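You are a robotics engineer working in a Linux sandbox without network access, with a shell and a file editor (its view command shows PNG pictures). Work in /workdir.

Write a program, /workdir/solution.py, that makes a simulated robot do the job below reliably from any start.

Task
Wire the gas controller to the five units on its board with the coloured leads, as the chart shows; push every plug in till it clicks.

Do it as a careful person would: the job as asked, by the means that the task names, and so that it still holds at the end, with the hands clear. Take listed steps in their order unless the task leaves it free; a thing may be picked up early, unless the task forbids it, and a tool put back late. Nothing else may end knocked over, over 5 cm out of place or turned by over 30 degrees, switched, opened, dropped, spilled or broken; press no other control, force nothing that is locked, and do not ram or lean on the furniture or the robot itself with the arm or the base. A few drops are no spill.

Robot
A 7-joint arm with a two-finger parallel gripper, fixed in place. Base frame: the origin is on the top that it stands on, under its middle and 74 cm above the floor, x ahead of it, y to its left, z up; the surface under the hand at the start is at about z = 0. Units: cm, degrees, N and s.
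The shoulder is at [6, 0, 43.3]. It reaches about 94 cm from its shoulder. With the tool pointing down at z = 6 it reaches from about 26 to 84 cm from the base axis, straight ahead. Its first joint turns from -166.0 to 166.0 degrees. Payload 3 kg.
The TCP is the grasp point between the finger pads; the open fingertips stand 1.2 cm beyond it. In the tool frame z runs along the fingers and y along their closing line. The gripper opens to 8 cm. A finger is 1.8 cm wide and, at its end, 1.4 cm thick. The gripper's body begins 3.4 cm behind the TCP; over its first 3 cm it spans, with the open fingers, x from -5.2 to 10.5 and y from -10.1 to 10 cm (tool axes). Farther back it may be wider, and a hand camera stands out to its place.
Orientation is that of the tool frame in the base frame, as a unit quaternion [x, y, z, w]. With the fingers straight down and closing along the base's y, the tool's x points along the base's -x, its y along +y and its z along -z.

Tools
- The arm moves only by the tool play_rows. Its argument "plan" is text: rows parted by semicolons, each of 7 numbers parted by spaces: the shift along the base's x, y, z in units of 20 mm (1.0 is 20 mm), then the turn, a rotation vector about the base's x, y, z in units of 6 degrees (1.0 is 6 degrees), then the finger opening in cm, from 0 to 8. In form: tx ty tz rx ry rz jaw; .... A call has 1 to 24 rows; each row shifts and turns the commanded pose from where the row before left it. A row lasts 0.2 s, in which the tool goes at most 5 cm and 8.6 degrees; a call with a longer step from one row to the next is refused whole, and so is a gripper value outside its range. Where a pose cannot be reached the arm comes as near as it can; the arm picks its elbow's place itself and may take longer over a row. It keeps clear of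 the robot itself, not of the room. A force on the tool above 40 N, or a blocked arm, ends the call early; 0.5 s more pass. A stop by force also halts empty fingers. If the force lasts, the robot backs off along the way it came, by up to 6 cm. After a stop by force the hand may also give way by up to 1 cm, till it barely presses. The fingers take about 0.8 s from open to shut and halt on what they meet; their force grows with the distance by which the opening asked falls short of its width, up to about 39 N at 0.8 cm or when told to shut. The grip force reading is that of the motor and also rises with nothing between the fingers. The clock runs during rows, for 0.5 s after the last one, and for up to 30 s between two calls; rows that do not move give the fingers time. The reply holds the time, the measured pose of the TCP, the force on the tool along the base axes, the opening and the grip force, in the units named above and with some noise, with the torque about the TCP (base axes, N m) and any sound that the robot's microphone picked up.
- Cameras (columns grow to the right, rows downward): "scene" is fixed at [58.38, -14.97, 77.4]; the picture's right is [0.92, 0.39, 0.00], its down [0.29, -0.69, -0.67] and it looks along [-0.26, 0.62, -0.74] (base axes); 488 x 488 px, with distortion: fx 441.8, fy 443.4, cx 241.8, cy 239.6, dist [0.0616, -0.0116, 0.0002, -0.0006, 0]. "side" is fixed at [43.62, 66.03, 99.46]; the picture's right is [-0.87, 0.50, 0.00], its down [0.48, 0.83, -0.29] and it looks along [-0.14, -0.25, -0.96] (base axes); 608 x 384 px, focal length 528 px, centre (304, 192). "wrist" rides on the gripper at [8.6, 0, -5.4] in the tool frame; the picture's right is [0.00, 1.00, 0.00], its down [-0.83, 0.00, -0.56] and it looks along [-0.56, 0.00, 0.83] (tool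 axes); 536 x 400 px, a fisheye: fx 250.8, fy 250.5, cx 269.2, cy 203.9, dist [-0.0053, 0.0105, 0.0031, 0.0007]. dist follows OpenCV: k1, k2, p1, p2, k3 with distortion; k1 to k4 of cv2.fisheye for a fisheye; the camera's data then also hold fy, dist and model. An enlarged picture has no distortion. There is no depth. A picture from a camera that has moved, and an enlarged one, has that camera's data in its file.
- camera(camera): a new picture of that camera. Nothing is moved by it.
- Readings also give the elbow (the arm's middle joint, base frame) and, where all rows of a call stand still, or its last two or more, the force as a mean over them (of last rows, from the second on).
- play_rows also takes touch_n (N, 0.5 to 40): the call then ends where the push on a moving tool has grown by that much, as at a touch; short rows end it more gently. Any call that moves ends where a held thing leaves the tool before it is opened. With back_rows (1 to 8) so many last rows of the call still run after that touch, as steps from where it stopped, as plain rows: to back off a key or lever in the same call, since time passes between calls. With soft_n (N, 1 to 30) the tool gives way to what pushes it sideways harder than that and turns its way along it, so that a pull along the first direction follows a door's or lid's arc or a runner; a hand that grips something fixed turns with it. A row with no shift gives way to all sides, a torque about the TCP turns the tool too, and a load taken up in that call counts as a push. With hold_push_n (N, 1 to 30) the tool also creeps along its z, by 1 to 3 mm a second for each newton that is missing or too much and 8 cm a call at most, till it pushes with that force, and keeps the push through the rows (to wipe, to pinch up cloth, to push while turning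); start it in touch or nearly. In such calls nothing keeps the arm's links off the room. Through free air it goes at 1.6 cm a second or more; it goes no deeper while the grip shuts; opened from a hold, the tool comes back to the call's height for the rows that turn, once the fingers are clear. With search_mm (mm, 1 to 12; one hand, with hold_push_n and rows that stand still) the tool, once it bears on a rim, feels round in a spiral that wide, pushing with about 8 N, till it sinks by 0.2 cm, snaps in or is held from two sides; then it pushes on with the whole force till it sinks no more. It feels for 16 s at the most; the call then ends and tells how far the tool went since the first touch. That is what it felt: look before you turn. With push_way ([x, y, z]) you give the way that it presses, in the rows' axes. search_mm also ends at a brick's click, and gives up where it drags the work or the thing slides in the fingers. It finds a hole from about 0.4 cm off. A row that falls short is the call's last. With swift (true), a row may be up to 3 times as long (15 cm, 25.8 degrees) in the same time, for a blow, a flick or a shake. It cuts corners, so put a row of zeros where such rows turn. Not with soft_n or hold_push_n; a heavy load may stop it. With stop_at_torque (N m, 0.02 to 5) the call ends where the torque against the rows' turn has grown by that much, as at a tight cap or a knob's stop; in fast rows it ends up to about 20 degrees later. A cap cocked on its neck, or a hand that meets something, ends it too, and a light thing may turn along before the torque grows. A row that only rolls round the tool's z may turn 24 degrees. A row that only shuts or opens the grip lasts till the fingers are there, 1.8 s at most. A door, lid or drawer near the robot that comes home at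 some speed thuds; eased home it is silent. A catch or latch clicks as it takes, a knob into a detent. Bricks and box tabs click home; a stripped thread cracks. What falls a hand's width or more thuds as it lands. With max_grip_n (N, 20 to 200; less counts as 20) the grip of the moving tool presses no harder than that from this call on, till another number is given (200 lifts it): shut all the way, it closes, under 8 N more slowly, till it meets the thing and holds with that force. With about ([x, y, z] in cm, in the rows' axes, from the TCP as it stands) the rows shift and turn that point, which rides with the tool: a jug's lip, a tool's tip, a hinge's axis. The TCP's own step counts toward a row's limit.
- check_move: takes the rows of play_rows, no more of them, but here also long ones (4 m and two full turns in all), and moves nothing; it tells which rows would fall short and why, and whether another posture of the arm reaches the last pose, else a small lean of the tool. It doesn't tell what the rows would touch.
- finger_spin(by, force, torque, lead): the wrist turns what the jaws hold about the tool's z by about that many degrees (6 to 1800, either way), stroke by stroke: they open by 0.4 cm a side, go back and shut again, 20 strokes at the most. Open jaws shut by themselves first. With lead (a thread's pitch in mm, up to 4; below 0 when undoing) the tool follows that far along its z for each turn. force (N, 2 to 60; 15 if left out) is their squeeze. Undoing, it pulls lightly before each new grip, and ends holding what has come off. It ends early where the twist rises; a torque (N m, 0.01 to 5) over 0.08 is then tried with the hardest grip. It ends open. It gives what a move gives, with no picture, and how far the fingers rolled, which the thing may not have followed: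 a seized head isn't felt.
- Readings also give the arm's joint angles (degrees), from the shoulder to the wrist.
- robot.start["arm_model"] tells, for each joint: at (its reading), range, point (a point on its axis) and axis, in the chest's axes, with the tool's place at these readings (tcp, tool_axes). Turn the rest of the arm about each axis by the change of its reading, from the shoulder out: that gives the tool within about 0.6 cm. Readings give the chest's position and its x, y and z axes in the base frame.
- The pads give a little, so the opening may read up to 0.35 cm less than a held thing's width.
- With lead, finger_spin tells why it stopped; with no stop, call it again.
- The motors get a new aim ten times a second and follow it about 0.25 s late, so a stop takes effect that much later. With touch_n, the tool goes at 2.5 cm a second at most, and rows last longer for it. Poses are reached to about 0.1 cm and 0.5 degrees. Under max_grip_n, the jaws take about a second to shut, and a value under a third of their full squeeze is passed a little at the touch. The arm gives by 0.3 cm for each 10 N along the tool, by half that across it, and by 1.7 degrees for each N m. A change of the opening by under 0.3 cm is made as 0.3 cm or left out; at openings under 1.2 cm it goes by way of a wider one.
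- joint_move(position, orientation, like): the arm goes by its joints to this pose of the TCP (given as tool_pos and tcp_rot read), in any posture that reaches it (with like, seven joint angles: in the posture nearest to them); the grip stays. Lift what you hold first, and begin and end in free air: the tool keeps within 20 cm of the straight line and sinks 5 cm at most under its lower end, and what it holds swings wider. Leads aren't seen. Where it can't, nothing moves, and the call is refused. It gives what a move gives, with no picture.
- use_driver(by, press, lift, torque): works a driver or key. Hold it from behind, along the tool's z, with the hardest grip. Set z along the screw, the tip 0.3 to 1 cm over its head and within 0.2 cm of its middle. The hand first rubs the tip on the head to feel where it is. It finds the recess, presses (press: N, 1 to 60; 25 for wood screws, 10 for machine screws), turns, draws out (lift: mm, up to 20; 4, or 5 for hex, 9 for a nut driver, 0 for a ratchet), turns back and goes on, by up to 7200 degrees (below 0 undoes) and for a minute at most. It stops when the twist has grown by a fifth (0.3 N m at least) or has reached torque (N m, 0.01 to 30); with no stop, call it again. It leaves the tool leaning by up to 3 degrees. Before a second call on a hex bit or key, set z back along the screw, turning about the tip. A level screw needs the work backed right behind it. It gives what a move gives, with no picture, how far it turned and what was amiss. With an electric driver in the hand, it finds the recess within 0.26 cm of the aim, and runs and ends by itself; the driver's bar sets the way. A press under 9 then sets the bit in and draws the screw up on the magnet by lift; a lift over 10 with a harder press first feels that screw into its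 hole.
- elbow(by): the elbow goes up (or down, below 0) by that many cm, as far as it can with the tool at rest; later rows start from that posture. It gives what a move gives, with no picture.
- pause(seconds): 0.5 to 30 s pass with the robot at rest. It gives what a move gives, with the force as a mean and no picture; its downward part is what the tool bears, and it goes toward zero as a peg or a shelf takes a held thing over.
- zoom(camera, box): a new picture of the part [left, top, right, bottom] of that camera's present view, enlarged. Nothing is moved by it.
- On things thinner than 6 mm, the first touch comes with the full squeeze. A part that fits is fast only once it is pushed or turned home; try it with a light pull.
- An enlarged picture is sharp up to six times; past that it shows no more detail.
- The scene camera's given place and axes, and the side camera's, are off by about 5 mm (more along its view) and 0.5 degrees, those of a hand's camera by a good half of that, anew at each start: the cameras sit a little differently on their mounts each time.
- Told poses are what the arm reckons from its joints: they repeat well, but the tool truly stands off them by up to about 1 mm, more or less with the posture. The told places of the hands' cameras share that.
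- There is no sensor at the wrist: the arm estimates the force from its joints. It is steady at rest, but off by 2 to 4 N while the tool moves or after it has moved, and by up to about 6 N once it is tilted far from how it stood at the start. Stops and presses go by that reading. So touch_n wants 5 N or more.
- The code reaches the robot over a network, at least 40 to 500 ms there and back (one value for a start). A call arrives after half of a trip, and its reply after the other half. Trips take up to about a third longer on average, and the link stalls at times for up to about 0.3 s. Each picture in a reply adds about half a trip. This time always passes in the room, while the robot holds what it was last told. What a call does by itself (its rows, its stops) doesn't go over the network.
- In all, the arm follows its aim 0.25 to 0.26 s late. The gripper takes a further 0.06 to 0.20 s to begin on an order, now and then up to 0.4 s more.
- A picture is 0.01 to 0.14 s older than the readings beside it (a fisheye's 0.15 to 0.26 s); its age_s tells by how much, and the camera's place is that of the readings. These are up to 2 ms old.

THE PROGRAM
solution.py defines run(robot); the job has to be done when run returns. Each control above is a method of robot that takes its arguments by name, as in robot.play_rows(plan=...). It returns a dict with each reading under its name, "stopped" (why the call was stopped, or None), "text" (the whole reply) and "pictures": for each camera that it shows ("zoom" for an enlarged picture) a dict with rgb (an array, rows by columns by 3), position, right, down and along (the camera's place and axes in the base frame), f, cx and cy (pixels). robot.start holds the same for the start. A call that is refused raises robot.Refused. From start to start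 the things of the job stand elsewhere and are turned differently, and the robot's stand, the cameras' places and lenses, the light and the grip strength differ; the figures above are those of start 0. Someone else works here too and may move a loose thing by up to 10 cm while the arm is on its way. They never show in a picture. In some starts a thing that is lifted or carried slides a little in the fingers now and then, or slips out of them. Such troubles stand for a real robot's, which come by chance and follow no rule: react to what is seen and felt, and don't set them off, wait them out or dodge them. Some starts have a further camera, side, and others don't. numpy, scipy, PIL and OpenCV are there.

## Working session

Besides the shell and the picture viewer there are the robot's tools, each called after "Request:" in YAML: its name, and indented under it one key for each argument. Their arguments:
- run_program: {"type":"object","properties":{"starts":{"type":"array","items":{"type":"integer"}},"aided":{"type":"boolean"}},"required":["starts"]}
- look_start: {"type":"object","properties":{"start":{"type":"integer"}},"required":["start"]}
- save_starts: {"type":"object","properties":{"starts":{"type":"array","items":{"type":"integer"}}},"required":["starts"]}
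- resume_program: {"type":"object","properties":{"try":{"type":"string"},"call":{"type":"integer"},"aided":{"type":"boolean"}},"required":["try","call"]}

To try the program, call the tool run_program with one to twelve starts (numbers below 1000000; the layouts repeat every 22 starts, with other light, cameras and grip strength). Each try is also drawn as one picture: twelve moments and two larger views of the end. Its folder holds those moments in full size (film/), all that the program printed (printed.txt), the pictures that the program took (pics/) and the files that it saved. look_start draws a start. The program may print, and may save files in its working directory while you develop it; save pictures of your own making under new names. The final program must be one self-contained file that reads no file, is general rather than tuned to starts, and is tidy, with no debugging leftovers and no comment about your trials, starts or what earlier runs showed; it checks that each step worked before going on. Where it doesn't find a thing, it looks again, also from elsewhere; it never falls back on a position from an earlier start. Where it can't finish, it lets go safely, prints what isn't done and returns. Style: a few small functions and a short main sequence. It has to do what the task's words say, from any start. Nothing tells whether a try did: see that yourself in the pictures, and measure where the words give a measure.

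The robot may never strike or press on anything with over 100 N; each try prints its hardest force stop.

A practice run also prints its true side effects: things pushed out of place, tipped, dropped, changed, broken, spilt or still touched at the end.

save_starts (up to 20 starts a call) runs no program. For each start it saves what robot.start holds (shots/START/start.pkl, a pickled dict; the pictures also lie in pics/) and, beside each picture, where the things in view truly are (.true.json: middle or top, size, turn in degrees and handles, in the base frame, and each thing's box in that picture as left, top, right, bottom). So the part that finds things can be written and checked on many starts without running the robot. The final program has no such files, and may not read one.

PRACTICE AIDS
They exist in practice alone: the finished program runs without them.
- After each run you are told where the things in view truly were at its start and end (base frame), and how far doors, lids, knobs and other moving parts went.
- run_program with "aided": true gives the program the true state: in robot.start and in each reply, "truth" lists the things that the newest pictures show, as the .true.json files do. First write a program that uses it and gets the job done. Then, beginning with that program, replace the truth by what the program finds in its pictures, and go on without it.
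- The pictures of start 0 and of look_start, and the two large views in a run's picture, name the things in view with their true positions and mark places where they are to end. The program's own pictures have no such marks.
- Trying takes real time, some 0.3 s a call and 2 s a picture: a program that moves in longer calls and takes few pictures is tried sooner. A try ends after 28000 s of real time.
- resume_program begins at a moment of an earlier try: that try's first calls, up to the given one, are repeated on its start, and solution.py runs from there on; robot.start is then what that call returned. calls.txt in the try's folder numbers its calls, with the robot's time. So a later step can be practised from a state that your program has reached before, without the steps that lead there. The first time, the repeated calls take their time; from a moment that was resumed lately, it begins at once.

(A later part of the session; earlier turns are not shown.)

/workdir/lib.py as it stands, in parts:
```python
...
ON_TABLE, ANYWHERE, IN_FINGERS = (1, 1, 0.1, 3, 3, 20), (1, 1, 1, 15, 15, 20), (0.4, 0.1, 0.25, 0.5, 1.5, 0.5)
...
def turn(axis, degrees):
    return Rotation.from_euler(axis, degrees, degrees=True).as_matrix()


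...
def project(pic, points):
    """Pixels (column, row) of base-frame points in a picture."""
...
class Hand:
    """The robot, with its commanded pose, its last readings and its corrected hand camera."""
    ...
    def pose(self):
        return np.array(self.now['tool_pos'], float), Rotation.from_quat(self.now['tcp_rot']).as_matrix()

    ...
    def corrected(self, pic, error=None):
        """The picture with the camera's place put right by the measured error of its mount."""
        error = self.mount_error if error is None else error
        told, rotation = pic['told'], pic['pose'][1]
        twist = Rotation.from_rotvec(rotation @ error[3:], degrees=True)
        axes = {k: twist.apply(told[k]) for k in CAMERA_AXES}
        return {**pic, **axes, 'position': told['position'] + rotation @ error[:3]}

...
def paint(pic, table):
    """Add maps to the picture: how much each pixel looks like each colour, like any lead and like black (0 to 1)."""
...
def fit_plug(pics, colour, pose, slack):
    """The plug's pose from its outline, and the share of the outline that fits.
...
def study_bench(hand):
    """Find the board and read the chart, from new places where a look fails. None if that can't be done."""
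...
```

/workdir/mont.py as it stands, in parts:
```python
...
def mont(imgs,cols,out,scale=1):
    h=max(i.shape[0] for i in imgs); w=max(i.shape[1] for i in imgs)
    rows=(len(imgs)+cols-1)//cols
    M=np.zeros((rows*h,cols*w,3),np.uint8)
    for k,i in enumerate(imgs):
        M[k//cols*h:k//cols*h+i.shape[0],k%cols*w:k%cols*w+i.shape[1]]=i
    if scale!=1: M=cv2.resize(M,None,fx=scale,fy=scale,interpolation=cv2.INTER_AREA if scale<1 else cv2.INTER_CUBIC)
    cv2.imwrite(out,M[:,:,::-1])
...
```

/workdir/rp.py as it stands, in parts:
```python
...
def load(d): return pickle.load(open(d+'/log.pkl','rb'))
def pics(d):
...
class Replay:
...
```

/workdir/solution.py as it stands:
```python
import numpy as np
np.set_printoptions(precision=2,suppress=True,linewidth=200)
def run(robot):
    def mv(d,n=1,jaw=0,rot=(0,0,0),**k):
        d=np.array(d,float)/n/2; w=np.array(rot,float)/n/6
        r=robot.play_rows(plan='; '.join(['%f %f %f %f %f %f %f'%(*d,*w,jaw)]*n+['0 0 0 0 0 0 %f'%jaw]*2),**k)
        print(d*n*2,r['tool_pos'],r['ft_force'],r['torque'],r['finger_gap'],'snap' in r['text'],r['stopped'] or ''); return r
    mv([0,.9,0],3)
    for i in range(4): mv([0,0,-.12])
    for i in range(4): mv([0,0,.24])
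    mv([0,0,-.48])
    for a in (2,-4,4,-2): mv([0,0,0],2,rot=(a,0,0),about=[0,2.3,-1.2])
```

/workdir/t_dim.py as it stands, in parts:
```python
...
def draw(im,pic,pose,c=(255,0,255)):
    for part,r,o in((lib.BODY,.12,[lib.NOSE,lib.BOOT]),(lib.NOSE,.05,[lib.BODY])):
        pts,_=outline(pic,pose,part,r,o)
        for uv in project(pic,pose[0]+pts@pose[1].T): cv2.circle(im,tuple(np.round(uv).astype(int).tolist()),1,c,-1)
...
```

View /workdir/v/m.png

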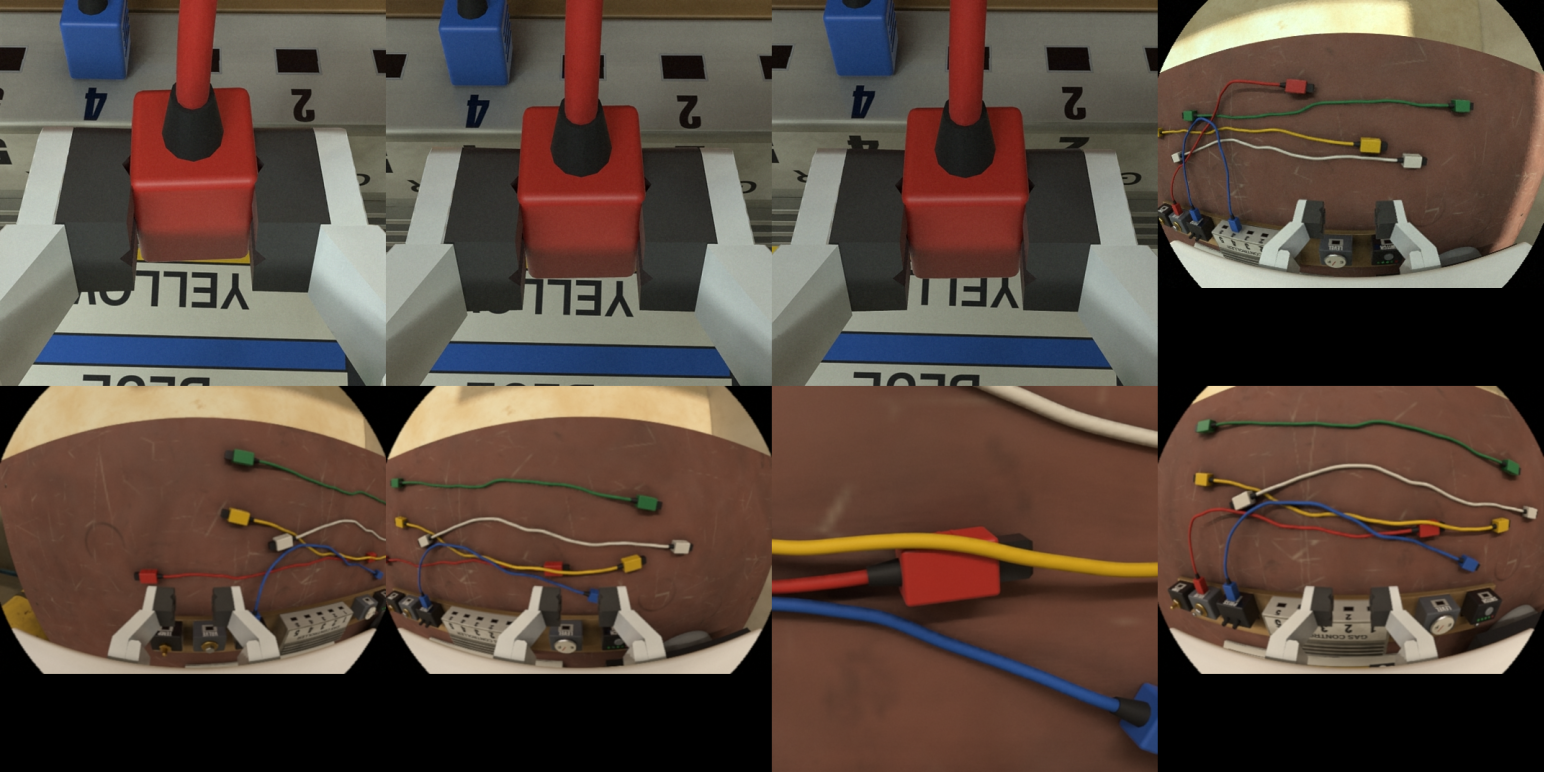

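```bash
cd /workdir && cat > mkhold.py <<'E'
# collect in-hand zooms with truth
from lib import *; import rp,pickle,sys,re
S=[]
for d in sys.argv[1:]:
    R=rp.Replay(d); hand=Hand(R); bench=study_bench(hand)
    P={p['call']:p for p in rp.pics(d)}
    for l in open(d+'/notes.txt'):
        m=re.match(r'(\d+) (hold|close) (\w+)',l)
        if not m: continue
        i=int(m[1]); ps=[hand.corrected(P[i])] if m[2]=='hold' else [hand.corrected(P[i-2]),hand.corrected(P[i])]
        T=[t for t in ps[-1]['truth'] if t['name']==m[3]+' plug']
        if not T: continue
        t=min(T,key=lambda t:np.linalg.norm(project(ps[-1],t['centre'])-268))
        for p in ps: p.pop('told')
        S.append((m[2],d,i,m[3],ps,bench.table,t))
pickle.dump(S,open('hold.pkl','wb')); print(len(S))
E
python mkhold.py runs/013_start3 runs/013_start13 runs/013_start20
cat > t_hold.py <<'E'
import lib,sys; from lib import *; import pickle; from mont import mont; from t_dim import draw
np.set_printoptions(precision=2,suppress=True,linewidth=200)
S=pickle.load(open('hold.pkl','rb')); rng=np.random.default_rng(0); ims=[]
for kind in sys.argv[1:]:
  E={}
  for k,d,i,c,ps,tab,t in S:
    if k!=kind or (k=='close' and t['centre'][2]!=.8): continue
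    ps=[paint(p,tab) for p in ps]; R=turn('z',t['yaw']+90)@turn('y',t['tilt']-90); x=np.array(t['centre'])-.33*R[:,0]
    for rep in range(2 if k=='hold' else 1):
        g=x+R@(rng.normal(size=3)*[.2,.03,.12]); pose,m=fit_plug(ps,c,(g,R),IN_FINGERS if k=='hold' else ANYWHERE)
        e=(pose[0]-x)@R; E.setdefault(c,[]).append([*e,np.degrees(np.arcsin(pose[1][2,0]-R[2,0])),m])
    im=ps[-1]['rgb'].copy(); draw(im,ps[-1],pose); ims.append((np.abs(e).max(),im[60:476,90:446]))
  for c,e in E.items(): print(kind,c,len(e),'mean',np.mean(e,0),'max',np.abs(e).max(0)[:4],'minm %.2f'%np.min(e,0)[4])
ims.sort(key=lambda x:-x[0]); mont([i[1] for i in ims[:5]],5,'v/m.png',.85)
E
python t_hold.py hold close
```

```text
93
hold blue 28 mean [ 0.04 -0.02  0.01 -0.22  0.99] max [0.27 0.13 0.16 1.48] minm 0.94
hold red 18 mean [-0.21 -0.03 -0.2  -0.44  0.87] max [0.48 0.13 0.3  0.95] minm 0.75
hold white 24 mean [ 0.1  -0.02 -0.04  0.02  0.94] max [0.24 0.07 0.15 0.76] minm 0.81
hold yellow 12 mean [ 0.12 -0.02  0.04  0.56  0.96] max [0.29 0.06 0.2  0.93] minm 0.90
hold green 12 mean [ 0.1  -0.05  0.    0.27  0.99] max [0.31 0.1  0.06 0.71] minm 0.97
close blue 9 mean [ 0.06 -0.02  0.03 -1.04  0.99] max [0.11 0.1  0.12 2.25] minm 0.96
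close red 9 mean [ 0.02 -0.01  0.04 -1.76  0.86] max [0.22 0.1  0.18 4.1 ] minm 0.53
close white 9 mean [ 0.01  0.02  0.01 -0.07  0.96] max [0.1  0.11 0.22 7.03] minm 0.88
close yellow 6 mean [ 0.04 -0.    0.02 -0.61  1.  ] max [0.12 0.08 0.09 1.38] minm 0.97
close green 6 mean [ 0.07 -0.01  0.03 -1.45  0.96] max [0.12 0.08 0.12 2.62] minm 0.77
```

```bash
cd /workdir && ls && cat mk.sh && wc -l src/* && cat src/00_head.py src/10_geo.py src/20_hand.py
```

```text
__pycache__
calls.py
collect.py
data009.pkl
dev.py
explib.py
hold.pkl
lay.pkl
lay.py
lib.py
mk.sh
mkhold.py
mm.py
mont.py
nt.sh
ov.py
pics
rp.py
runs
shots
solution.py
src
start0
t1.py
t_board.py
t_chart.py
t_col.py
t_col2.py
t_dim.py
t_hold.py
t_plug.py
t_room.py
tr.py
tri.py
v
x1.py
x2.py
xb.py
xh.py
cd /workdir; (cat src/*; echo; echo 'def note(*a,**k): print(*a)') > lib.py; cat src/* $1 dev.py > solution.py; python -m py_compile solution.py
   28 src/00_head.py
   40 src/10_geo.py
  132 src/20_hand.py
   31 src/30_area.py
   70 src/35_board.py
  122 src/40_plugs.py
   41 src/45_chart.py
   62 src/50_room.py
  135 src/55_look.py
  193 src/60_act.py
   47 src/70_main.py
  901 total
"""Wire the gas controller to its five units as the chart shows.

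Lengths are in cm and angles in degrees. A pose is a pair (position, rotation matrix).
"""
import itertools
from collections import Counter, namedtuple

import cv2
import numpy as np
from scipy import ndimage
from scipy.optimize import least_squares, linear_sum_assignment
from scipy.spatial.transform import Rotation

UP = np.array([0.0, 0.0, 1.0])
BOARD_TOP, UNIT_TOP = 1.2, 5.2
CAMERA_AXES = ('right', 'down', 'along')
SOCKET_Z, SOCKET_SIZE, PORT_PITCH = 3.4, np.array([1.29, 0.9]), 3.2
BODY, NOSE, BOOT = ((0, 0, 0), (1.4, 0.9, 0.8)), ((1.93, 0, 0), (0.53, 0.6, 0.4)), ((-2.9, 0, 0), (1.5, 0.4, 0.4))
COLOURS = ('green', 'white', 'red', 'blue', 'yellow')
ON_TABLE, ANYWHERE, IN_FINGERS = (1, 1, 0.1, 3, 3, 20), (1, 1, 1, 15, 15, 20), (0.4, 0.1, 0.25, 0.5, 1.5, 0.5)
FITTING_TOPS = (5.6, 6.1, 7.0, 6.4, 7.6)
SOCKET_VIEWS = ((6, 0, 11, 0, 10), (6, -22, 11, 0, 10), (7, -12, 13, -40, 0), (7, 12, 13, 35, 0), (6, 23, 11, 0, 10), (0, 0, 16, 0, -10))
HOME_DEPTH, PAD_MIDDLE, TRAVEL_Z, LEAD_LENGTH = 1.45, 0.5, 12.0, 45.0
FLAT_GAP, SIDE_GAP = 1.72, 1.52
GIVE = np.array([0.015, 0.015, 0.025])

Plug = namedtuple('Plug', 'colour place axes')
Grasp = namedtuple('Grasp', 'position angles jaw')


# ---------------------------------------------------------------- geometry

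def turn(axis, degrees):
    return Rotation.from_euler(axis, degrees, degrees=True).as_matrix()


def heading(v):
    return np.degrees(np.arctan2(v[1], v[0]))


def wrap(degrees):
    return (degrees + 180.0) % 360.0 - 180.0


def grid(*axes):
    return np.stack(np.meshgrid(*axes, indexing='ij'), -1).astype(float)


def project(pic, points):
    """Pixels (column, row) of base-frame points in a picture."""
    c = (np.asarray(points, float) - pic['position']) @ np.array([pic['right'], pic['down'], pic['along']]).T
    if pic.get('model') == 'fisheye':
        r = np.hypot(c[..., 0], c[..., 1]) + 1e-9
        t = np.arctan2(r, c[..., 2])
        scale = t * np.polyval([*pic['dist'][::-1], 1], t * t) / r
    else:
        scale = 1 / np.maximum(c[..., 2], 1e-3)
        if pic.get('model'):
            r2 = np.minimum((c[..., 0] ** 2 + c[..., 1] ** 2) * scale ** 2, 1.0)
            scale = scale * (1 + pic['dist'][0] * r2 + pic['dist'][1] * r2 ** 2)
    return c[..., :2] * scale[..., None] * [pic['f'], pic.get('fy', pic['f'])] + [pic['cx'], pic['cy']]


def sample(pic, points, image=None):
    """What the picture shows at a 2-D array of points; zero outside it."""
    uv = np.clip(project(pic, points), -9, 9999).astype(np.float32)
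    image = pic['rgb'] if image is None else image
    return cv2.remap(image.astype(np.float32), uv[..., 0], uv[..., 1], cv2.INTER_LINEAR)


# ---------------------------------------------------------------- the hand

def tool_rotation(angles):
    """Fingers down, camera side toward yaw; roll lifts the side left of that, lean lowers the camera side."""
    return Rotation.from_euler('ZXY', angles, degrees=True).as_matrix() * [1, -1, -1]


def tool_angles(rotation):
    return Rotation.from_matrix(rotation * [1, -1, -1]).as_euler('ZXY', degrees=True)


class Hand:
    """The robot, with its commanded pose, its last readings and its corrected hand camera."""

    def __init__(self, robot):
        self.robot, self.now, self.jaw, self.snaps = robot, robot.start, 8.0, 0
        self.lens = robot.start['pictures']['wrist']
        position, rotation = self.pose()
        self.mount = rotation.T @ (self.lens['position'] - position)
        self.mount_axes = np.array([self.lens[k] for k in CAMERA_AXES]) @ rotation
        self.mount_error = np.zeros(6)
        self.shoulder = np.array(robot.start['arm_model']['point'][0])
        self.wrist_range = robot.start['arm_model']['range'][6]
        self.accept_pose()

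    def pose(self):
        return np.array(self.now['tool_pos'], float), Rotation.from_quat(self.now['tcp_rot']).as_matrix()

    def force(self):
        return np.array(self.now['ft_force'], float)

    def accept_pose(self):
        self.position, rotation = self.pose()
        self.angles = tool_angles(rotation)

    def wrist_angle(self, position, yaw):
        """Rough reading of the last joint at a pose, taking the turn that suits the joint's range."""
        swing = wrap(heading(position - self.shoulder) - heading(self.position - self.shoulder))
        middle = np.mean(self.wrist_range)
        angle = middle + wrap(self.now['joint angles'][6] + swing - (yaw - self.angles[0]) - middle)
        return angle, self.angles[0] + self.now['joint angles'][6] + swing - angle

    def rows(self, poses, step, turn_step):
        """Rows that lead through the poses (position, angles), and the angles that they end at."""
        rows, here, now = [], self.position, self.angles
        for position, angles in poses:
            position, angles = np.array(position, float), np.array(angles, float)
            short_way = now[0] + wrap(angles[0] - now[0])
            angles[0] = short_way if abs(short_way - now[0]) < 10 else self.wrist_angle(position, angles[0])[1]
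            n = int(np.ceil(max(1, np.linalg.norm(position - here) / step, np.linalg.norm(angles - now) / turn_step)))
            path = [tool_rotation(a) for a in np.linspace(now, angles, n + 1)]
            for a, b in zip(path, path[1:]):
                twist = Rotation.from_matrix(b @ a.T).as_rotvec(degrees=True)
                rows.append(' '.join('%.4f' % v for v in [*(position - here) / n / 2, *twist / 6, self.jaw]))
            here, now = position, angles
        return rows, now

    def still(self, count):
        return ['0 0 0 0 0 0 %.2f' % self.jaw] * count

    def play(self, rows, **options):
        self.now = self.robot.play_rows(plan='; '.join(rows), **options)
        self.snaps += 'snap' in self.now['text']
        return not self.now['stopped'] and 'out of reach' not in self.now['text']

    def can_reach(self, *poses):
        return 'fall short' not in self.robot.check_move(plan='; '.join(self.rows(poses, 30, 30)[0]))['text']

    def go(self, position, angles=None, step=4.0, turn_step=7.5, **options):
        """Move in a straight line. False if the arm was stopped or fell short."""
        position = np.array(position, float)
        rows, angles = self.rows([(position, self.angles if angles is None else angles)], step, turn_step)
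        rows += self.still(2)
        if not all(self.play(part, **options) for part in np.array_split(rows, -(-len(rows) // 24))):
            self.accept_pose()
            return False
        self.position, self.angles = position, angles
        return True

    def settle(self, position, angles):
        """Go to a pose in free air, and take out what is left of the error."""
        if not self.go(position, angles):
            return False
        self.accept_pose()
        return self.go(position, angles)

    def rise(self, z=TRAVEL_Z, **options):
        return self.go([*self.position[:2], max(z, self.position[2])], **options)

    def push(self, way, force, **options):
        """Press along a direction, then give way until the arm is no longer strained."""
        rest = self.force()
        self.play(self.still(10), hold_push_n=force, push_way=[float(v) for v in way], **options)
        for _ in range(4):
            strain = self.force() - rest
            if np.linalg.norm(strain) > 5:
                self.go(self.position + strain * GIVE)
        self.accept_pose()

    def gap(self):
        return self.now['finger_gap']

    def grip(self, jaw):
        self.jaw = jaw
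        self.play(self.still(4))
        return self.gap()

    def camera_at(self, pose, error):
        shifted = Rotation.from_rotvec(error[3:], degrees=True).apply(self.mount_axes) @ pose[1].T
        return dict(zip(CAMERA_AXES, shifted), position=pose[0] + pose[1] @ (self.mount + error[:3]))

    def corrected(self, pic, error=None):
        """The picture with the camera's place put right by the measured error of its mount."""
        error = self.mount_error if error is None else error
        told, rotation = pic['told'], pic['pose'][1]
        twist = Rotation.from_rotvec(rotation @ error[3:], degrees=True)
        axes = {k: twist.apply(told[k]) for k in CAMERA_AXES}
        return {**pic, **axes, 'position': told['position'] + rotation @ error[:3]}

    def look(self, at=None, reach=None):
        """A hand-camera picture: the whole view, or enlarged to so many cm around a point."""
        if at is None:
            pic = self.robot.camera(camera='wrist')['pictures']['wrist']
        else:
            view = {**self.lens, **self.camera_at(self.pose(), self.mount_error)}
            half = float(np.clip(view['f'] * np.arctan(reach / np.linalg.norm(at - view['position'])), 45, 150))
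            middle = np.clip(project(view, at), half, np.array(view['rgb'].shape[1::-1]) - half)
            box = [int(v) for v in (*(middle - half), *(middle + half))]
            pic = self.robot.zoom(camera='wrist', box=box)['pictures']['zoom']
        return self.corrected({**pic, 'told': pic, 'pose': self.pose()})
```

```bash
cd /workdir && cat src/30_area.py src/35_board.py src/40_plugs.py
```

```text
def board_guesses(pics):
    """Likely poses of the board, best first, from its outline and colours in the fixed cameras."""
    span, near = np.arange(-100.0, 101), grid(np.arange(-40, 41), np.arange(-40, 41))
    maps = np.zeros((4, len(span), len(span)), np.float32)
    for pic in pics:
        r, g, b = np.log(cv2.blur(pic['rgb'], (3, 3)) + 8.0).transpose(2, 0, 1)
        red = (r - g > 0.2) & (r - g > 1.3 * (g - b))
        if not red.any():
            continue
        wood = (g - b > 0.35) & (r - g > 0.18) & ~red
        grey, light = (abs(r - g) < 0.2) & (abs(g - b) < 0.3), g - np.median(g[red])
        for k, (mask, z) in enumerate([(red, 0), (wood, BOARD_TOP), (grey & (light > 0.2), UNIT_TOP), (light < -0.2, UNIT_TOP)]):
            maps[k] += sample(pic, grid(span, span, [z])[:, :, 0], mask)
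    guesses = []
    for yaw in range(-180, 180, 4):
        u, v = (near @ turn('z', yaw)[:2, :2]).transpose(2, 0, 1)
        board = (u > -10) & (u < 0) & (abs(v - 2) < 32)
        front = (u > 1) & (u < 20) & (abs(v - 2) < 34)
        box = board & (u > -8) & (abs(v) < 8)
        units = board & (u > -4) & (abs(v) > 12)
        kernels = [front / front.sum() - board / board.sum(), 2 * board / board.sum(), box / box.sum(), units / units.sum()]
        score = sum(cv2.filter2D(m, -1, k, borderType=cv2.BORDER_CONSTANT) for m, k in zip(maps, kernels))
        i, j = np.unravel_index(score.argmax(), score.shape)
        guesses.append((score[i, j], np.array([span[i], span[j], 0.0]), yaw))
    best = []
    for _, origin, yaw in sorted(guesses, key=lambda g: -g[0]):
        if all(np.linalg.norm(origin - o) > 12 or abs(wrap(yaw - y)) > 20 for o, y in best):
            best.append((origin, yaw))
    return best[:3]


class Board:
    """Frame at the foot of the middle port: x out of the sockets, y along them, z up."""

    def __init__(self, origin, yaw):
        self.origin, self.yaw, self.axes = np.array(origin, float), yaw, turn('z', yaw)
        self.ports, self.units = [], []

    def to_base(self, points):
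        return self.origin + np.asarray(points, float) @ self.axes.T

    def from_base(self, points):
        return (points - self.origin) @ self.axes

    def socket(self, y):
        return self.to_base([0, y, SOCKET_Z])


def socket_pixels(pic, board):
    """Pixels and rough board places of the socket-sized dark rectangles with a pale border."""
    cell = 0.03
    middle = board.from_base(pic['position'] + 20 * pic['along'])[1]
    face = board.to_base(grid([0], np.arange(middle - 18, middle + 18, cell), np.arange(-1, 9, cell))[0])
    grey = cv2.GaussianBlur(sample(pic, face).mean(2), (0, 0), 1.5)
    dark = grey < 0.55 * ndimage.maximum_filter(grey, int(1.5 / cell))
    labels, _ = ndimage.label(ndimage.binary_opening(dark, iterations=2))
    found = []
    for k, box in enumerate(ndimage.find_objects(labels), 1):
        blob = ndimage.binary_fill_holes(labels[box] == k)
        spread = np.argwhere(blob).std(0) * cell * 12 ** 0.5
        if np.abs(np.log(spread / SOCKET_SIZE + 1e-6)).max() > 0.25 or blob.sum() * cell ** 2 < 0.97 * spread.prod():
            continue
        point = face[box][blob].mean(0)
        ray = point - pic['position']
        found.append((project(pic, point), board.from_base(point + ray * (SOCKET_Z - point[2]) / ray[2])))
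    return found


def fit_board(hand, pics, board):
    """Fit the row of sockets and the hand camera's mounting error to the pictures. None if they don't show it."""
    seen = [(pic, pixel, place) for pic in pics for pixel, place in socket_pixels(hand.corrected(pic), board)]
    seen = sorted((s for s in seen if abs(s[2][0]) < 4), key=lambda s: s[2][1])
    if len(seen) < 10:
        return None
    places = np.array([s[2] for s in seen])
    which = np.r_[0, np.cumsum(np.diff(places[:, 1]) > 1.6)]
    if which[-1] != 9:
        return None

    def moved(p):
        return Board(board.to_base([p[6], 0, 0]), board.yaw + p[7])

    def misfit(p):
        errors = [(project(hand.corrected(pic, p[:6]), moved(p).socket(p[8 + k])) - pixel) * 20 / pic['f'] / 0.04
                  for (pic, pixel, _), k in zip(seen, which)]
        return np.r_[np.ravel(errors), p[:3] / 0.25, p[3:6] / 0.25]

    fit = least_squares(misfit, np.r_[np.zeros(8), [places[which == k, 1].mean() for k in range(10)]], loss='soft_l1')
    row = fit.x[8:]
    first = np.argmin([row[k + 4] - row[k] for k in range(6)])
    if abs(row[first + 4] - row[first] - 4 * PORT_PITCH) > 0.4 or np.median(abs(fit.fun)) > 2:
        return None
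    hand.mount_error = fit.x[:6]
    ports = row[first:first + 5]
    board = Board(moved(fit.x).to_base([0, ports.mean(), 0]), board.yaw + fit.x[7])
    board.ports = list(PORT_PITCH * np.arange(-2, 3))
    board.units = [y - ports.mean() for y in row if y not in ports]
    board.dbg = fit, np.bincount(which)
    return board


# ---------------------------------------------------------------- the leads

def table_colour(pics):
    logs = np.concatenate([np.log(pic['rgb'][::3, ::3].reshape(-1, 3) + 6.0) for pic in pics])
    r, g, b = logs.T
    return np.median(logs[(r - g > 0.15) & (r - g > 1.3 * (g - b)) & (r - g < 0.8)], 0)


def paint(pic, table):
    """Add maps to the picture: how much each pixel looks like each colour, like any lead and like black (0 to 1)."""
    r, g, b = (np.log(cv2.GaussianBlur(pic['rgb'].astype(np.float32), (0, 0), 0.5 + pic['f'] / 2000) + 6) - table).transpose(2, 0, 1)
    warm, sallow, light = r - g, g - b, (r + g + b) / 3
    tests = {'green': [(-warm - 0.35) / 0.4, (sallow + 0.2) / 0.25],
             'blue': [(-warm - 0.2) / 0.35, (-sallow - 0.2) / 0.3],
             'red': [(warm - 0.15) / 0.35, (0.6 - sallow) / 0.3],
             'yellow': [(sallow - 0.35) / 0.35, (warm + 0.6) / 0.2],
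             'white': [(-warm - 0.06) / 0.18, (light + 0.35) / 0.7, (warm + 0.6) / 0.15, (0.35 - abs(sallow)) / 0.15],
             'black': [(-light - 0.1) / 0.4, (-warm - 0.02) / 0.15, (warm + 0.6) / 0.15, (0.4 - abs(sallow)) / 0.15]}
    maps = {name: np.clip(np.min(t, 0), 0, 1).astype(np.float32) for name, t in tests.items()}
    return {**pic, **maps, 'lead': np.max([maps[colour] for colour in COLOURS], 0)}


def hidden(eye, points, box):
    """Whether a box (middle, half sizes) lies between the eye and each point."""
    with np.errstate(divide='ignore', invalid='ignore'):
        cuts = np.array([(np.add(box[0], sign * np.array(box[1])) - eye) / (points - eye) for sign in (-1, 1)])
    enter, leave = cuts.min(0).max(-1), cuts.max(0).min(-1)
    return (enter < leave) & (enter < 1) & (leave > 0)


def outline(pic, pose, part, rounding, others):
    """Visible points on the outline of a part of the plug, and the outward directions there."""
    corners = grid(*[(-h, h) for h in np.array(part[1]) - rounding]).reshape(-1, 3)
    eye = (pic['position'] - pose[0]) @ pose[1]
    pixels = project(pic, pose[0] + (corners + part[0]) @ pose[1].T).astype(np.float32)
    ring = corners[cv2.convexHull(pixels, returnPoints=False).ravel()]
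    points, normals = [], []
    for a, b in zip(ring, np.roll(ring, 1, 0)):
        out = np.cross(b - a, a + part[0] - eye)
        out *= np.sign(out @ a) / np.linalg.norm(out)
        for t in np.linspace(0.04, 0.96, int(3 + 6 * np.linalg.norm(b - a))):
            points.append(part[0] + a + t * (b - a) + rounding * out)
            normals.append(out)
    points, normals = np.array(points), np.array(normals)
    free = ~np.any([hidden(eye, points, (c, np.add(half, 0.06))) for c, half in others], 0)
    return points[free], normals[free]


def find_edges(pic, colour, pose, reach):
    """For each outline point: it, its outward direction, the nearest edge in the picture and that edge's strength."""
    steps, found = np.linspace(-reach, reach, 41), []
    for name, part, rounding, others in ((colour, BODY, 0.12, [NOSE, BOOT]), ('black', NOSE, 0.05, [BODY])):
        points, normals = outline(pic, pose, part, rounding, others)
        if len(points):
            normals = normals @ pose[1].T
            rays = (pose[0] + points @ pose[1].T)[:, None] + steps[:, None] * normals[:, None]
            drop = -ndimage.gaussian_filter1d(sample(pic, rays, pic[name]), 1 + 0.6 / reach, order=1, mode='nearest')
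            best = (drop * np.exp(-(steps / reach) ** 2)).argmax(1)
            strength = np.clip(np.maximum(drop, 0).sum(1) * 2, 0, 1) * (abs(steps[best]) < 0.9 * reach)
            found.append((points, normals, rays[np.arange(len(best)), best], strength))
    return found


def fit_plug(pics, colour, pose, slack):
    """The plug's pose from its outline, and the share of the outline that fits.

    slack: the likely shifts along and turns about the plug's own axes (x is toward its nose).
    """
    def moved(p):
        shift, twist = np.split(p * slack, 2)
        return pose[0] + pose[1] @ shift, pose[1] @ Rotation.from_rotvec(twist, degrees=True).as_matrix()

    def gaps(p):
        place, axes = moved(p)
        return ((place + points @ axes.T - edges) * normals).sum(1)

    def misfit(p):
        d, scale = gaps(p) * strength, reach / 4
        return np.r_[np.sign(d) * np.sqrt(np.log1p((d / scale) ** 2)) * scale / 0.08, p]

    p = np.zeros(6)
    for reach in (0.6, 0.45, 0.3, 0.2, 0.13):
        found = [part for pic in pics for part in find_edges(pic, colour, moved(p), reach)]
        points, normals, edges, strength = (np.concatenate(x) for x in zip(*found))
        p = least_squares(misfit, p, method='lm').x
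    fit_plug.dbg = points, normals, gaps(p), strength
    return moved(p), np.mean((strength > 0.5) & (abs(gaps(p)) < 0.08))


def plug_evidence(pic, colour, places, yaws):
    """How well a plug lying at each place with its nose toward each yaw explains the picture."""
    def seen(name, *axes):
        spots = grid(*axes).reshape(-1, 3)
        points = places[:, None, None] + np.array([spots @ turn('z', yaw).T for yaw in yaws])
        return sample(pic, points.reshape(-1, len(spots), 3), pic[name]).reshape(len(places), len(yaws), -1)

    own, any_lead = (seen(name, [-1.1, -0.4, 0.4, 1.1], [-0.7, 0, 0.7], [0.75, 0]).mean(2) for name in (colour, 'lead'))
    body = own + np.minimum(0.7 * (any_lead - own), 0.3)
    beside = seen(colour, [-1, 0, 1], [-1.3, 1.3], [-0.4, 0.6]).mean(2)
    ends = seen('black', [-1.8, 1.7, 2.1], [-0.2, 0.2], [0.3]).mean(2) + seen('black', [2.0], [-0.45, 0.45], [0.3]).mean(2)
    cord = seen(colour, [-2.6, -3.2], np.arange(-0.6, 0.7, 0.2), [-0.1])
    ahead = seen(colour, [2.6, 3.2], np.arange(-0.6, 0.7, 0.2), [-0.1])
    return body * (2 - beside + 0.5 * ends + 0.5 * (cord.max(2) - ahead.max(2))) / 2.5


def spot_plugs(pic, colour, area):
    """Plugs of a colour on the table within a grid of points: (evidence, plug), best first."""
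    cell = np.linalg.norm(area[0, 1] - area[0, 0])
    small, wide = (ndimage.uniform_filter(sample(pic, area, pic[colour]), int(size / cell) | 1) for size in (1.7, 5))
    fill = ndimage.gaussian_filter(small - wide, 0.4 / cell)
    peaks = np.argwhere((fill == ndimage.maximum_filter(fill, int(2.5 / cell))) & (fill > 0.25))
    yaws, found = np.arange(0, 360, 10), []
    for peak in sorted(map(tuple, peaks), key=lambda peak: -fill[peak])[:6]:
        places = area[peak] + grid(*[np.arange(-0.6, 0.7, 0.2)] * 2, [0]).reshape(-1, 3)
        score = plug_evidence(pic, colour, places, yaws)
        i, j = np.unravel_index(score.argmax(), score.shape)
        if score[i, j] > 0.5:
            pose, match = fit_plug([pic], colour, (places[i], turn('z', yaws[j])), ON_TABLE)
            found.append((score[i, j] * match, Plug(colour, *pose)))
    return sorted(found, key=lambda f: -f[0])
```

```bash
cd /workdir && cat src/45_chart.py src/50_room.py src/55_look.py
```

```text
# ---------------------------------------------------------------- the chart

def unit_label(pics, board, y):
    """The name printed over a unit's socket, upright and cut to size."""
    pic = min(pics, key=lambda pic: abs(board.from_base(pic['position'])[1] - y))
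    face = grid([0], y + np.arange(-70, 70) * 0.03, np.arange(5.3, 4.3, -0.03))[0].transpose(1, 0, 2)
    grey = sample(pic, board.to_base(face)).mean(2)
    columns = np.flatnonzero((grey > (np.percentile(grey, 25) + np.percentile(grey, 97)) / 2).mean(0) > 0.2)
    return grey[:, max(columns[0] - 5, 0):columns[-1] + 6]


def read_chart(pic, labels, board):
    """For each lead colour, the places along the board of its two sockets. None if the chart isn't readable."""
    flat = grid([0], np.arange(-32, 38, 0.1), np.arange(18, -18, -0.1))[0].transpose(1, 0, 2)
    sheet = board.to_base(flat @ turn('y', -25).T + [-25, 0, 13])
    ink, words = np.indices(sheet.shape[:2], np.float32).sum(0) % 2 * 4 - sample(pic, sheet).mean(2), []
    for label, y in zip(labels, board.units):
        matches = []
        for size, stretch in itertools.product(np.geomspace(0.4, 1.1, 16), (0.85, 1, 1.15)):
            word = cv2.resize(label, None, fx=size * stretch, fy=size, interpolation=cv2.INTER_AREA)
            _, score, _, corner = cv2.minMaxLoc(cv2.matchTemplate(ink, word, cv2.TM_CCOEFF_NORMED))
            matches.append((score, corner[1] + word.shape[0] // 2, corner[0] + word.shape[1] // 2, y))
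        words.append(max(matches))
    scores, rows, columns, units = np.array(sorted(words, key=lambda w: w[1])).T
    pitch = np.diff(rows).mean()
    read_chart.dbg = scores, rows, columns
    if scores.min() < 0.55 or np.ptp(np.diff(rows)) > 0.4 * pitch or np.ptp(columns) > 1.5 * pitch:
        return None
    share = np.full((5, 5), 0.05)
    for k, colour in enumerate(COLOURS):
        if colour != 'white':
            bars = sample(pic, sheet, pic[colour])
            share[:, k] = [cv2.getRectSubPix(bars, (int(pitch), int(0.8 * pitch)), (c - 2.5 * pitch, r + 0.1 * pitch)).mean()
                           for r, c in zip(rows, columns)]
    order = linear_sum_assignment(-share)[1]
    if any(share[row].argmax() != k for row, k in enumerate(order)):
        return None
    read_chart.dbg += share.max(1),
    return {COLOURS[k]: sorted([port, unit]) for k, port, unit in zip(order, board.ports, units)}


# ---------------------------------------------------------------- room for the hand

def fixed_blocks(board):
    """What the hand must keep off, as rows of (x, y, yaw, half length, half width, top)."""
    blocks = [(-5, 2, 5, 32, BOARD_TOP), (-4, 0, 4, 8.6, UNIT_TOP), (-6, 0, 2.2, 8.6, 6.9)]
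    for y, top in zip(board.units, FITTING_TOPS):
        blocks += [(-2.2, y, 2.2, 2.8, UNIT_TOP), (-2.5, y, *((1.0, 1.6) if top > 6.2 else (2.0, 2.0)), top)]
    stand = (0, 4.8, 0, 14.3, 17.2, 10.2)
    return [(*board.to_base([x, y, 0])[:2], board.yaw, *rest) for x, y, *rest in blocks] + [stand]


def plug_block(plug):
    return (*(plug.place + 0.2 * plug.axes[:, 0])[:2], heading(plug.axes[:, 0]), 2.2, 0.9, plug.place[2] + 0.85)


def clearance(grasp, blocks):
    """The least distance of the hand's underside from the table and the blocks, in cm; below 0 where it is in them."""
    finger = grid([-0.9, 0, 0.9], [0, 0.5, 1], np.linspace(1.2, -3.4, 8))
    finger[..., 1] = grasp.jaw / 2 + finger[..., 1] * (1.15 + 0.3 * (1.2 - finger[..., 2]))
    palm = grid(np.linspace(-2.5, 2.5, 6), np.linspace(-10.2, 10.2, 28), [-3.2])
    camera = grid(np.linspace(-5.3, 10.6, 20), np.linspace(-3, 3, 7), [-3.2])
    points = np.concatenate([part.reshape(-1, 3) for part in (finger, finger * [1, -1, 1], palm, camera)])
    x, y, z = (grasp.position + points @ tool_rotation(grasp.angles).T).T[:, :, None]
    bx, by, yaw, length, width, top = np.array(blocks).T
    along = ((x - bx) + 1j * (y - by)) * np.exp(-1j * np.radians(yaw))
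    return min(z.min(), np.max([abs(along.real) - length, abs(along.imag) - width, z - top], 0).min())


def grasp_at(point, angles, jaw):
    """The grasp that has the middle of the finger pads at a point."""
    return Grasp(point - PAD_MIDDLE * tool_rotation(angles)[:, 2], np.array(angles, float), jaw)


def grasps_along(point, direction, rolls, twists, lifts, jaw):
    """Ways to take a thing that lies along a direction: (awkwardness, grasp, the lean at which it would be level)."""
    pitch = np.degrees(np.arcsin(direction[2]))
    for side, best, leans in ((-1, 8, (8, 0, 15, 21, -12)), (1, -22, (-22, -12, -32, 0))):
        for lean, roll, twist, lift in itertools.product(leans, rolls, twists, lifts):
            angles = (heading(side * direction) + twist, roll, lean - side * pitch)
            cost = abs(lean - best) / 8 + abs(roll) / 5 + abs(twist) / 6 + lift / 0.15 + (side > 0) / 2
            yield cost, grasp_at(point + lift * UP, angles, jaw), lean


def held_pose(plug, grasp):
    """The plug's pose in the tool frame, once the pads have squared it up."""
    rotation = tool_rotation(grasp.angles)
    nose = rotation.T @ plug.axes[:, 0] * [1, 0, 1]
    nose /= np.linalg.norm(nose)
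    left = np.array([0, -np.sign(nose[0]), 0])
    return rotation.T @ (plug.place - grasp.position) * [1, 0, 1], np.array([nose, left, np.cross(nose, left)]).T


def plug_at_home(board, colour, y):
    return Plug(colour, board.to_base([HOME_DEPTH, y, SOCKET_Z]), turn('z', board.yaw + 180))


def tool_for(plug, held):
    """The grasp that puts a plug, held at that pose in the tool frame, at its pose."""
    rotation = plug.axes @ held[1].T
    return Grasp(plug.place - rotation @ held[0], tool_angles(rotation), 1.8)


# ---------------------------------------------------------------- looking

class Bench:
    """What is known of the work: the board, the wiring asked for and the plugs."""

    def __init__(self, hand, board, table, wiring):
        self.hand, self.board, self.table, self.wiring = hand, board, table, wiring
        self.filled, self.loose, self.room, self.side_error = {}, [], None, 0.0
        self.spots = board.to_base(grid(np.arange(-2, 35, 0.25), np.arange(-48, 46, 0.25), [0.8])[:, :, 0])

    def empty_sockets(self, colour):
        return [y for y in self.wiring[colour] if y not in self.filled]

    def blocks(self, but=None):
        plugs = [*self.filled.values(), *(plug for plug in self.loose if plug is not but)]
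        return fixed_blocks(self.board) + [plug_block(plug) for plug in plugs]

    def look(self, at=None, reach=None):
        return paint(self.hand.look(at, reach), self.table)


def find_board(hand, fixed_pics):
    """The board, measured with the hand camera, and the labels of its units. None if it isn't found."""
    for origin, yaw in board_guesses(fixed_pics):
        board, pics = Board(origin, yaw), []
        hand.rise(36)
        hand.go(board.to_base([12, 0, 36]), (yaw, 0, 0))
        for x, y, z, swing, lean in SOCKET_VIEWS:
            hand.go(board.to_base([x, y + x * np.tan(np.radians(swing)), z]), (yaw + swing, 0, lean))
            pics.append(hand.look(board.socket(y), 11.5))
            if len(pics) == 1 and len(socket_pixels(pics[0], board)) < 3:
                break
        board = fit_board(hand, pics, board)
        board = board and fit_board(hand, pics, board)
        if board:
            square_on = [hand.corrected(pic) for pic, view in zip(pics, SOCKET_VIEWS) if view[3:] == (0, 10)]
            return board, [unit_label(square_on, board, y) for y in board.units]
    return None


def study_bench(hand):
    """Find the board and read the chart, from new places where a look fails. None if that can't be done."""
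    pics = hand.robot.start['pictures']
    for y in (4, 12, -4):
        found = find_board(hand, [pic for name, pic in pics.items() if name != 'wrist'])
        if found:
            board, labels = found
            hand.go(board.to_base([14, y, 20]), (board.yaw, 0, -18))
            table = table_colour([hand.look()])
            hand.go(board.to_base([14, y, 26]), (board.yaw, 0, 48))
            wiring = read_chart(paint(hand.look(board.to_base([-24, y, 13]), 27), table), labels, board)
            if wiring:
                return Bench(hand, board, table, wiring)
        hand.go(hand.position + [0, 0, 45 - hand.position[2]])
        pics = {name: hand.robot.camera(camera=name)['pictures'][name] for name in pics if name != 'wrist'}
    return None


def is_filled(bench, plug, eye):
    """Whether what was taken for a loose plug is one that sits in its socket."""
    ray = (plug.place - eye) / np.linalg.norm(plug.place - eye)
    return any(np.linalg.norm(np.cross(home.place - eye, ray)) < 1.5
               for home in bench.filled.values() if home.colour == plug.colour)


def survey(bench, shift=0):
    """Look over the table for the loose plugs and for the room between the leads."""
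    hand, board, found = bench.hand, bench.board, []
    along = board.from_base(bench.spots[0])[:, 1]
    stops = np.array([-22, 0, 22]) + shift
    clutter = np.zeros(bench.spots.shape[:2])
    hand.rise()
    for y in sorted(stops, key=lambda y: abs(y - board.from_base(hand.position)[1] * 9)):
        hand.go(board.to_base([14 + shift, y, 18]), (board.yaw, 0, -18))
        pic = bench.look()
        farther = abs(along - y) - abs(along - stops[:, None]).min(0)
        clutter[:, farther == 0] = sample(pic, bench.spots[:, farther == 0] - 0.5 * UP, pic['lead'])
        for colour in filter(bench.empty_sockets, COLOURS):
            found += [f for f in spot_plugs(pic, colour, bench.spots[:, farther < 10])
                      if f[0] > 0.25 and not is_filled(bench, f[1], pic['position'])]
    bench.room, bench.loose = ndimage.distance_transform_edt(clutter < 0.5) * 0.25, []
    for _, plug in sorted(found, key=lambda f: -f[0]):
        same = [other for other in bench.loose if other.colour == plug.colour]
        if len(same) < len(bench.empty_sockets(plug.colour)) and all(np.linalg.norm(other.place - plug.place) > 3 for other in same):
            bench.loose.append(plug)


def look_closely(bench, plug):
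    """The plug's pose from two near views, and whether another lead lies over it. None if it isn't there."""
    hand, board, pics = bench.hand, bench.board, []
    x, y, _ = board.from_base(plug.place)
    for side in (-4.5, 4.5):
        hand.go(board.to_base([np.clip(x - 3, 9, 18), np.clip(y, -26, 22) + side, TRAVEL_Z]), (board.yaw, 0, -15))
        pics.append(bench.look(plug.place, 5.5))
    area = [*plug.place[:2], 0.8] + grid(*[np.arange(-4, 4, 0.2)] * 2, [0])[:, :, 0]
    guesses = [found for pic in pics for _, found in spot_plugs(pic, plug.colour, area)[:1]]
    fits = [fit_plug(pics, plug.colour, guess[1:], ANYWHERE) for guess in guesses]
    pose, match = max(fits, key=lambda fit: fit[1], default=(None, 0))
    look_closely.dbg = pics, match
    if match < 0.4:
        return None
    top = pose[0] + grid(np.arange(-1.3, 0.9, 0.1), np.arange(-0.7, 0.8, 0.1), [0.8])[:, :, 0] @ pose[1].T
    covered = min(np.mean(sample(pic, top, pic['lead'] - pic[plug.colour]) > 0.5) for pic in pics) > 0.04
    return Plug(plug.colour, *pose), covered


def trace_cord(pic, plug):
    """Points along the plug's cord, 1 cm apart from its boot on, each with the cord's direction there."""
    point, way, found = plug.place - 1.9 * plug.axes[:, 0], heading(-plug.axes[:, 0]), []
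    for step in range(36):
        ways = way + np.arange(-32, 33, 4)
        rays = np.stack([np.cos(np.radians(ways)), np.sin(np.radians(ways)), 0 * ways], 1)
        level = np.array([*point[:2], max(0.25, plug.place[2] - 0.1 * step)])
        seen = sample(pic, level + rays[:, None] * np.arange(0.8, 2.6, 0.1)[:, None], pic[plug.colour]).mean(1)
        best = ndimage.gaussian_filter1d(seen, 1.0).argmax()
        if seen[best] < 0.25:
            break
        found.append((level, rays[best]))
        point, way = level + rays[best], ways[best]
    return found


def measure_hold(bench, colour, held):
    """The pose of the held plug in the tool frame. None if the fingers don't hold it properly."""
    if abs(bench.hand.gap() - FLAT_GAP) > 0.1:
        return None
    position, rotation = bench.hand.pose()
    guess = position + rotation @ held[0], rotation @ held[1]
    (place, axes), match = fit_plug([bench.look(guess[0], 2.8)], colour, guess, IN_FINGERS)
    note('hold', colour, 'm%.2f' % match, (place - guess[0]) @ guess[1], err=Plug(colour, place, axes))
    if match < 0.5:
        return None
    return held_pose(Plug(colour, place, axes), Grasp(position, tool_angles(rotation), 0))
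```

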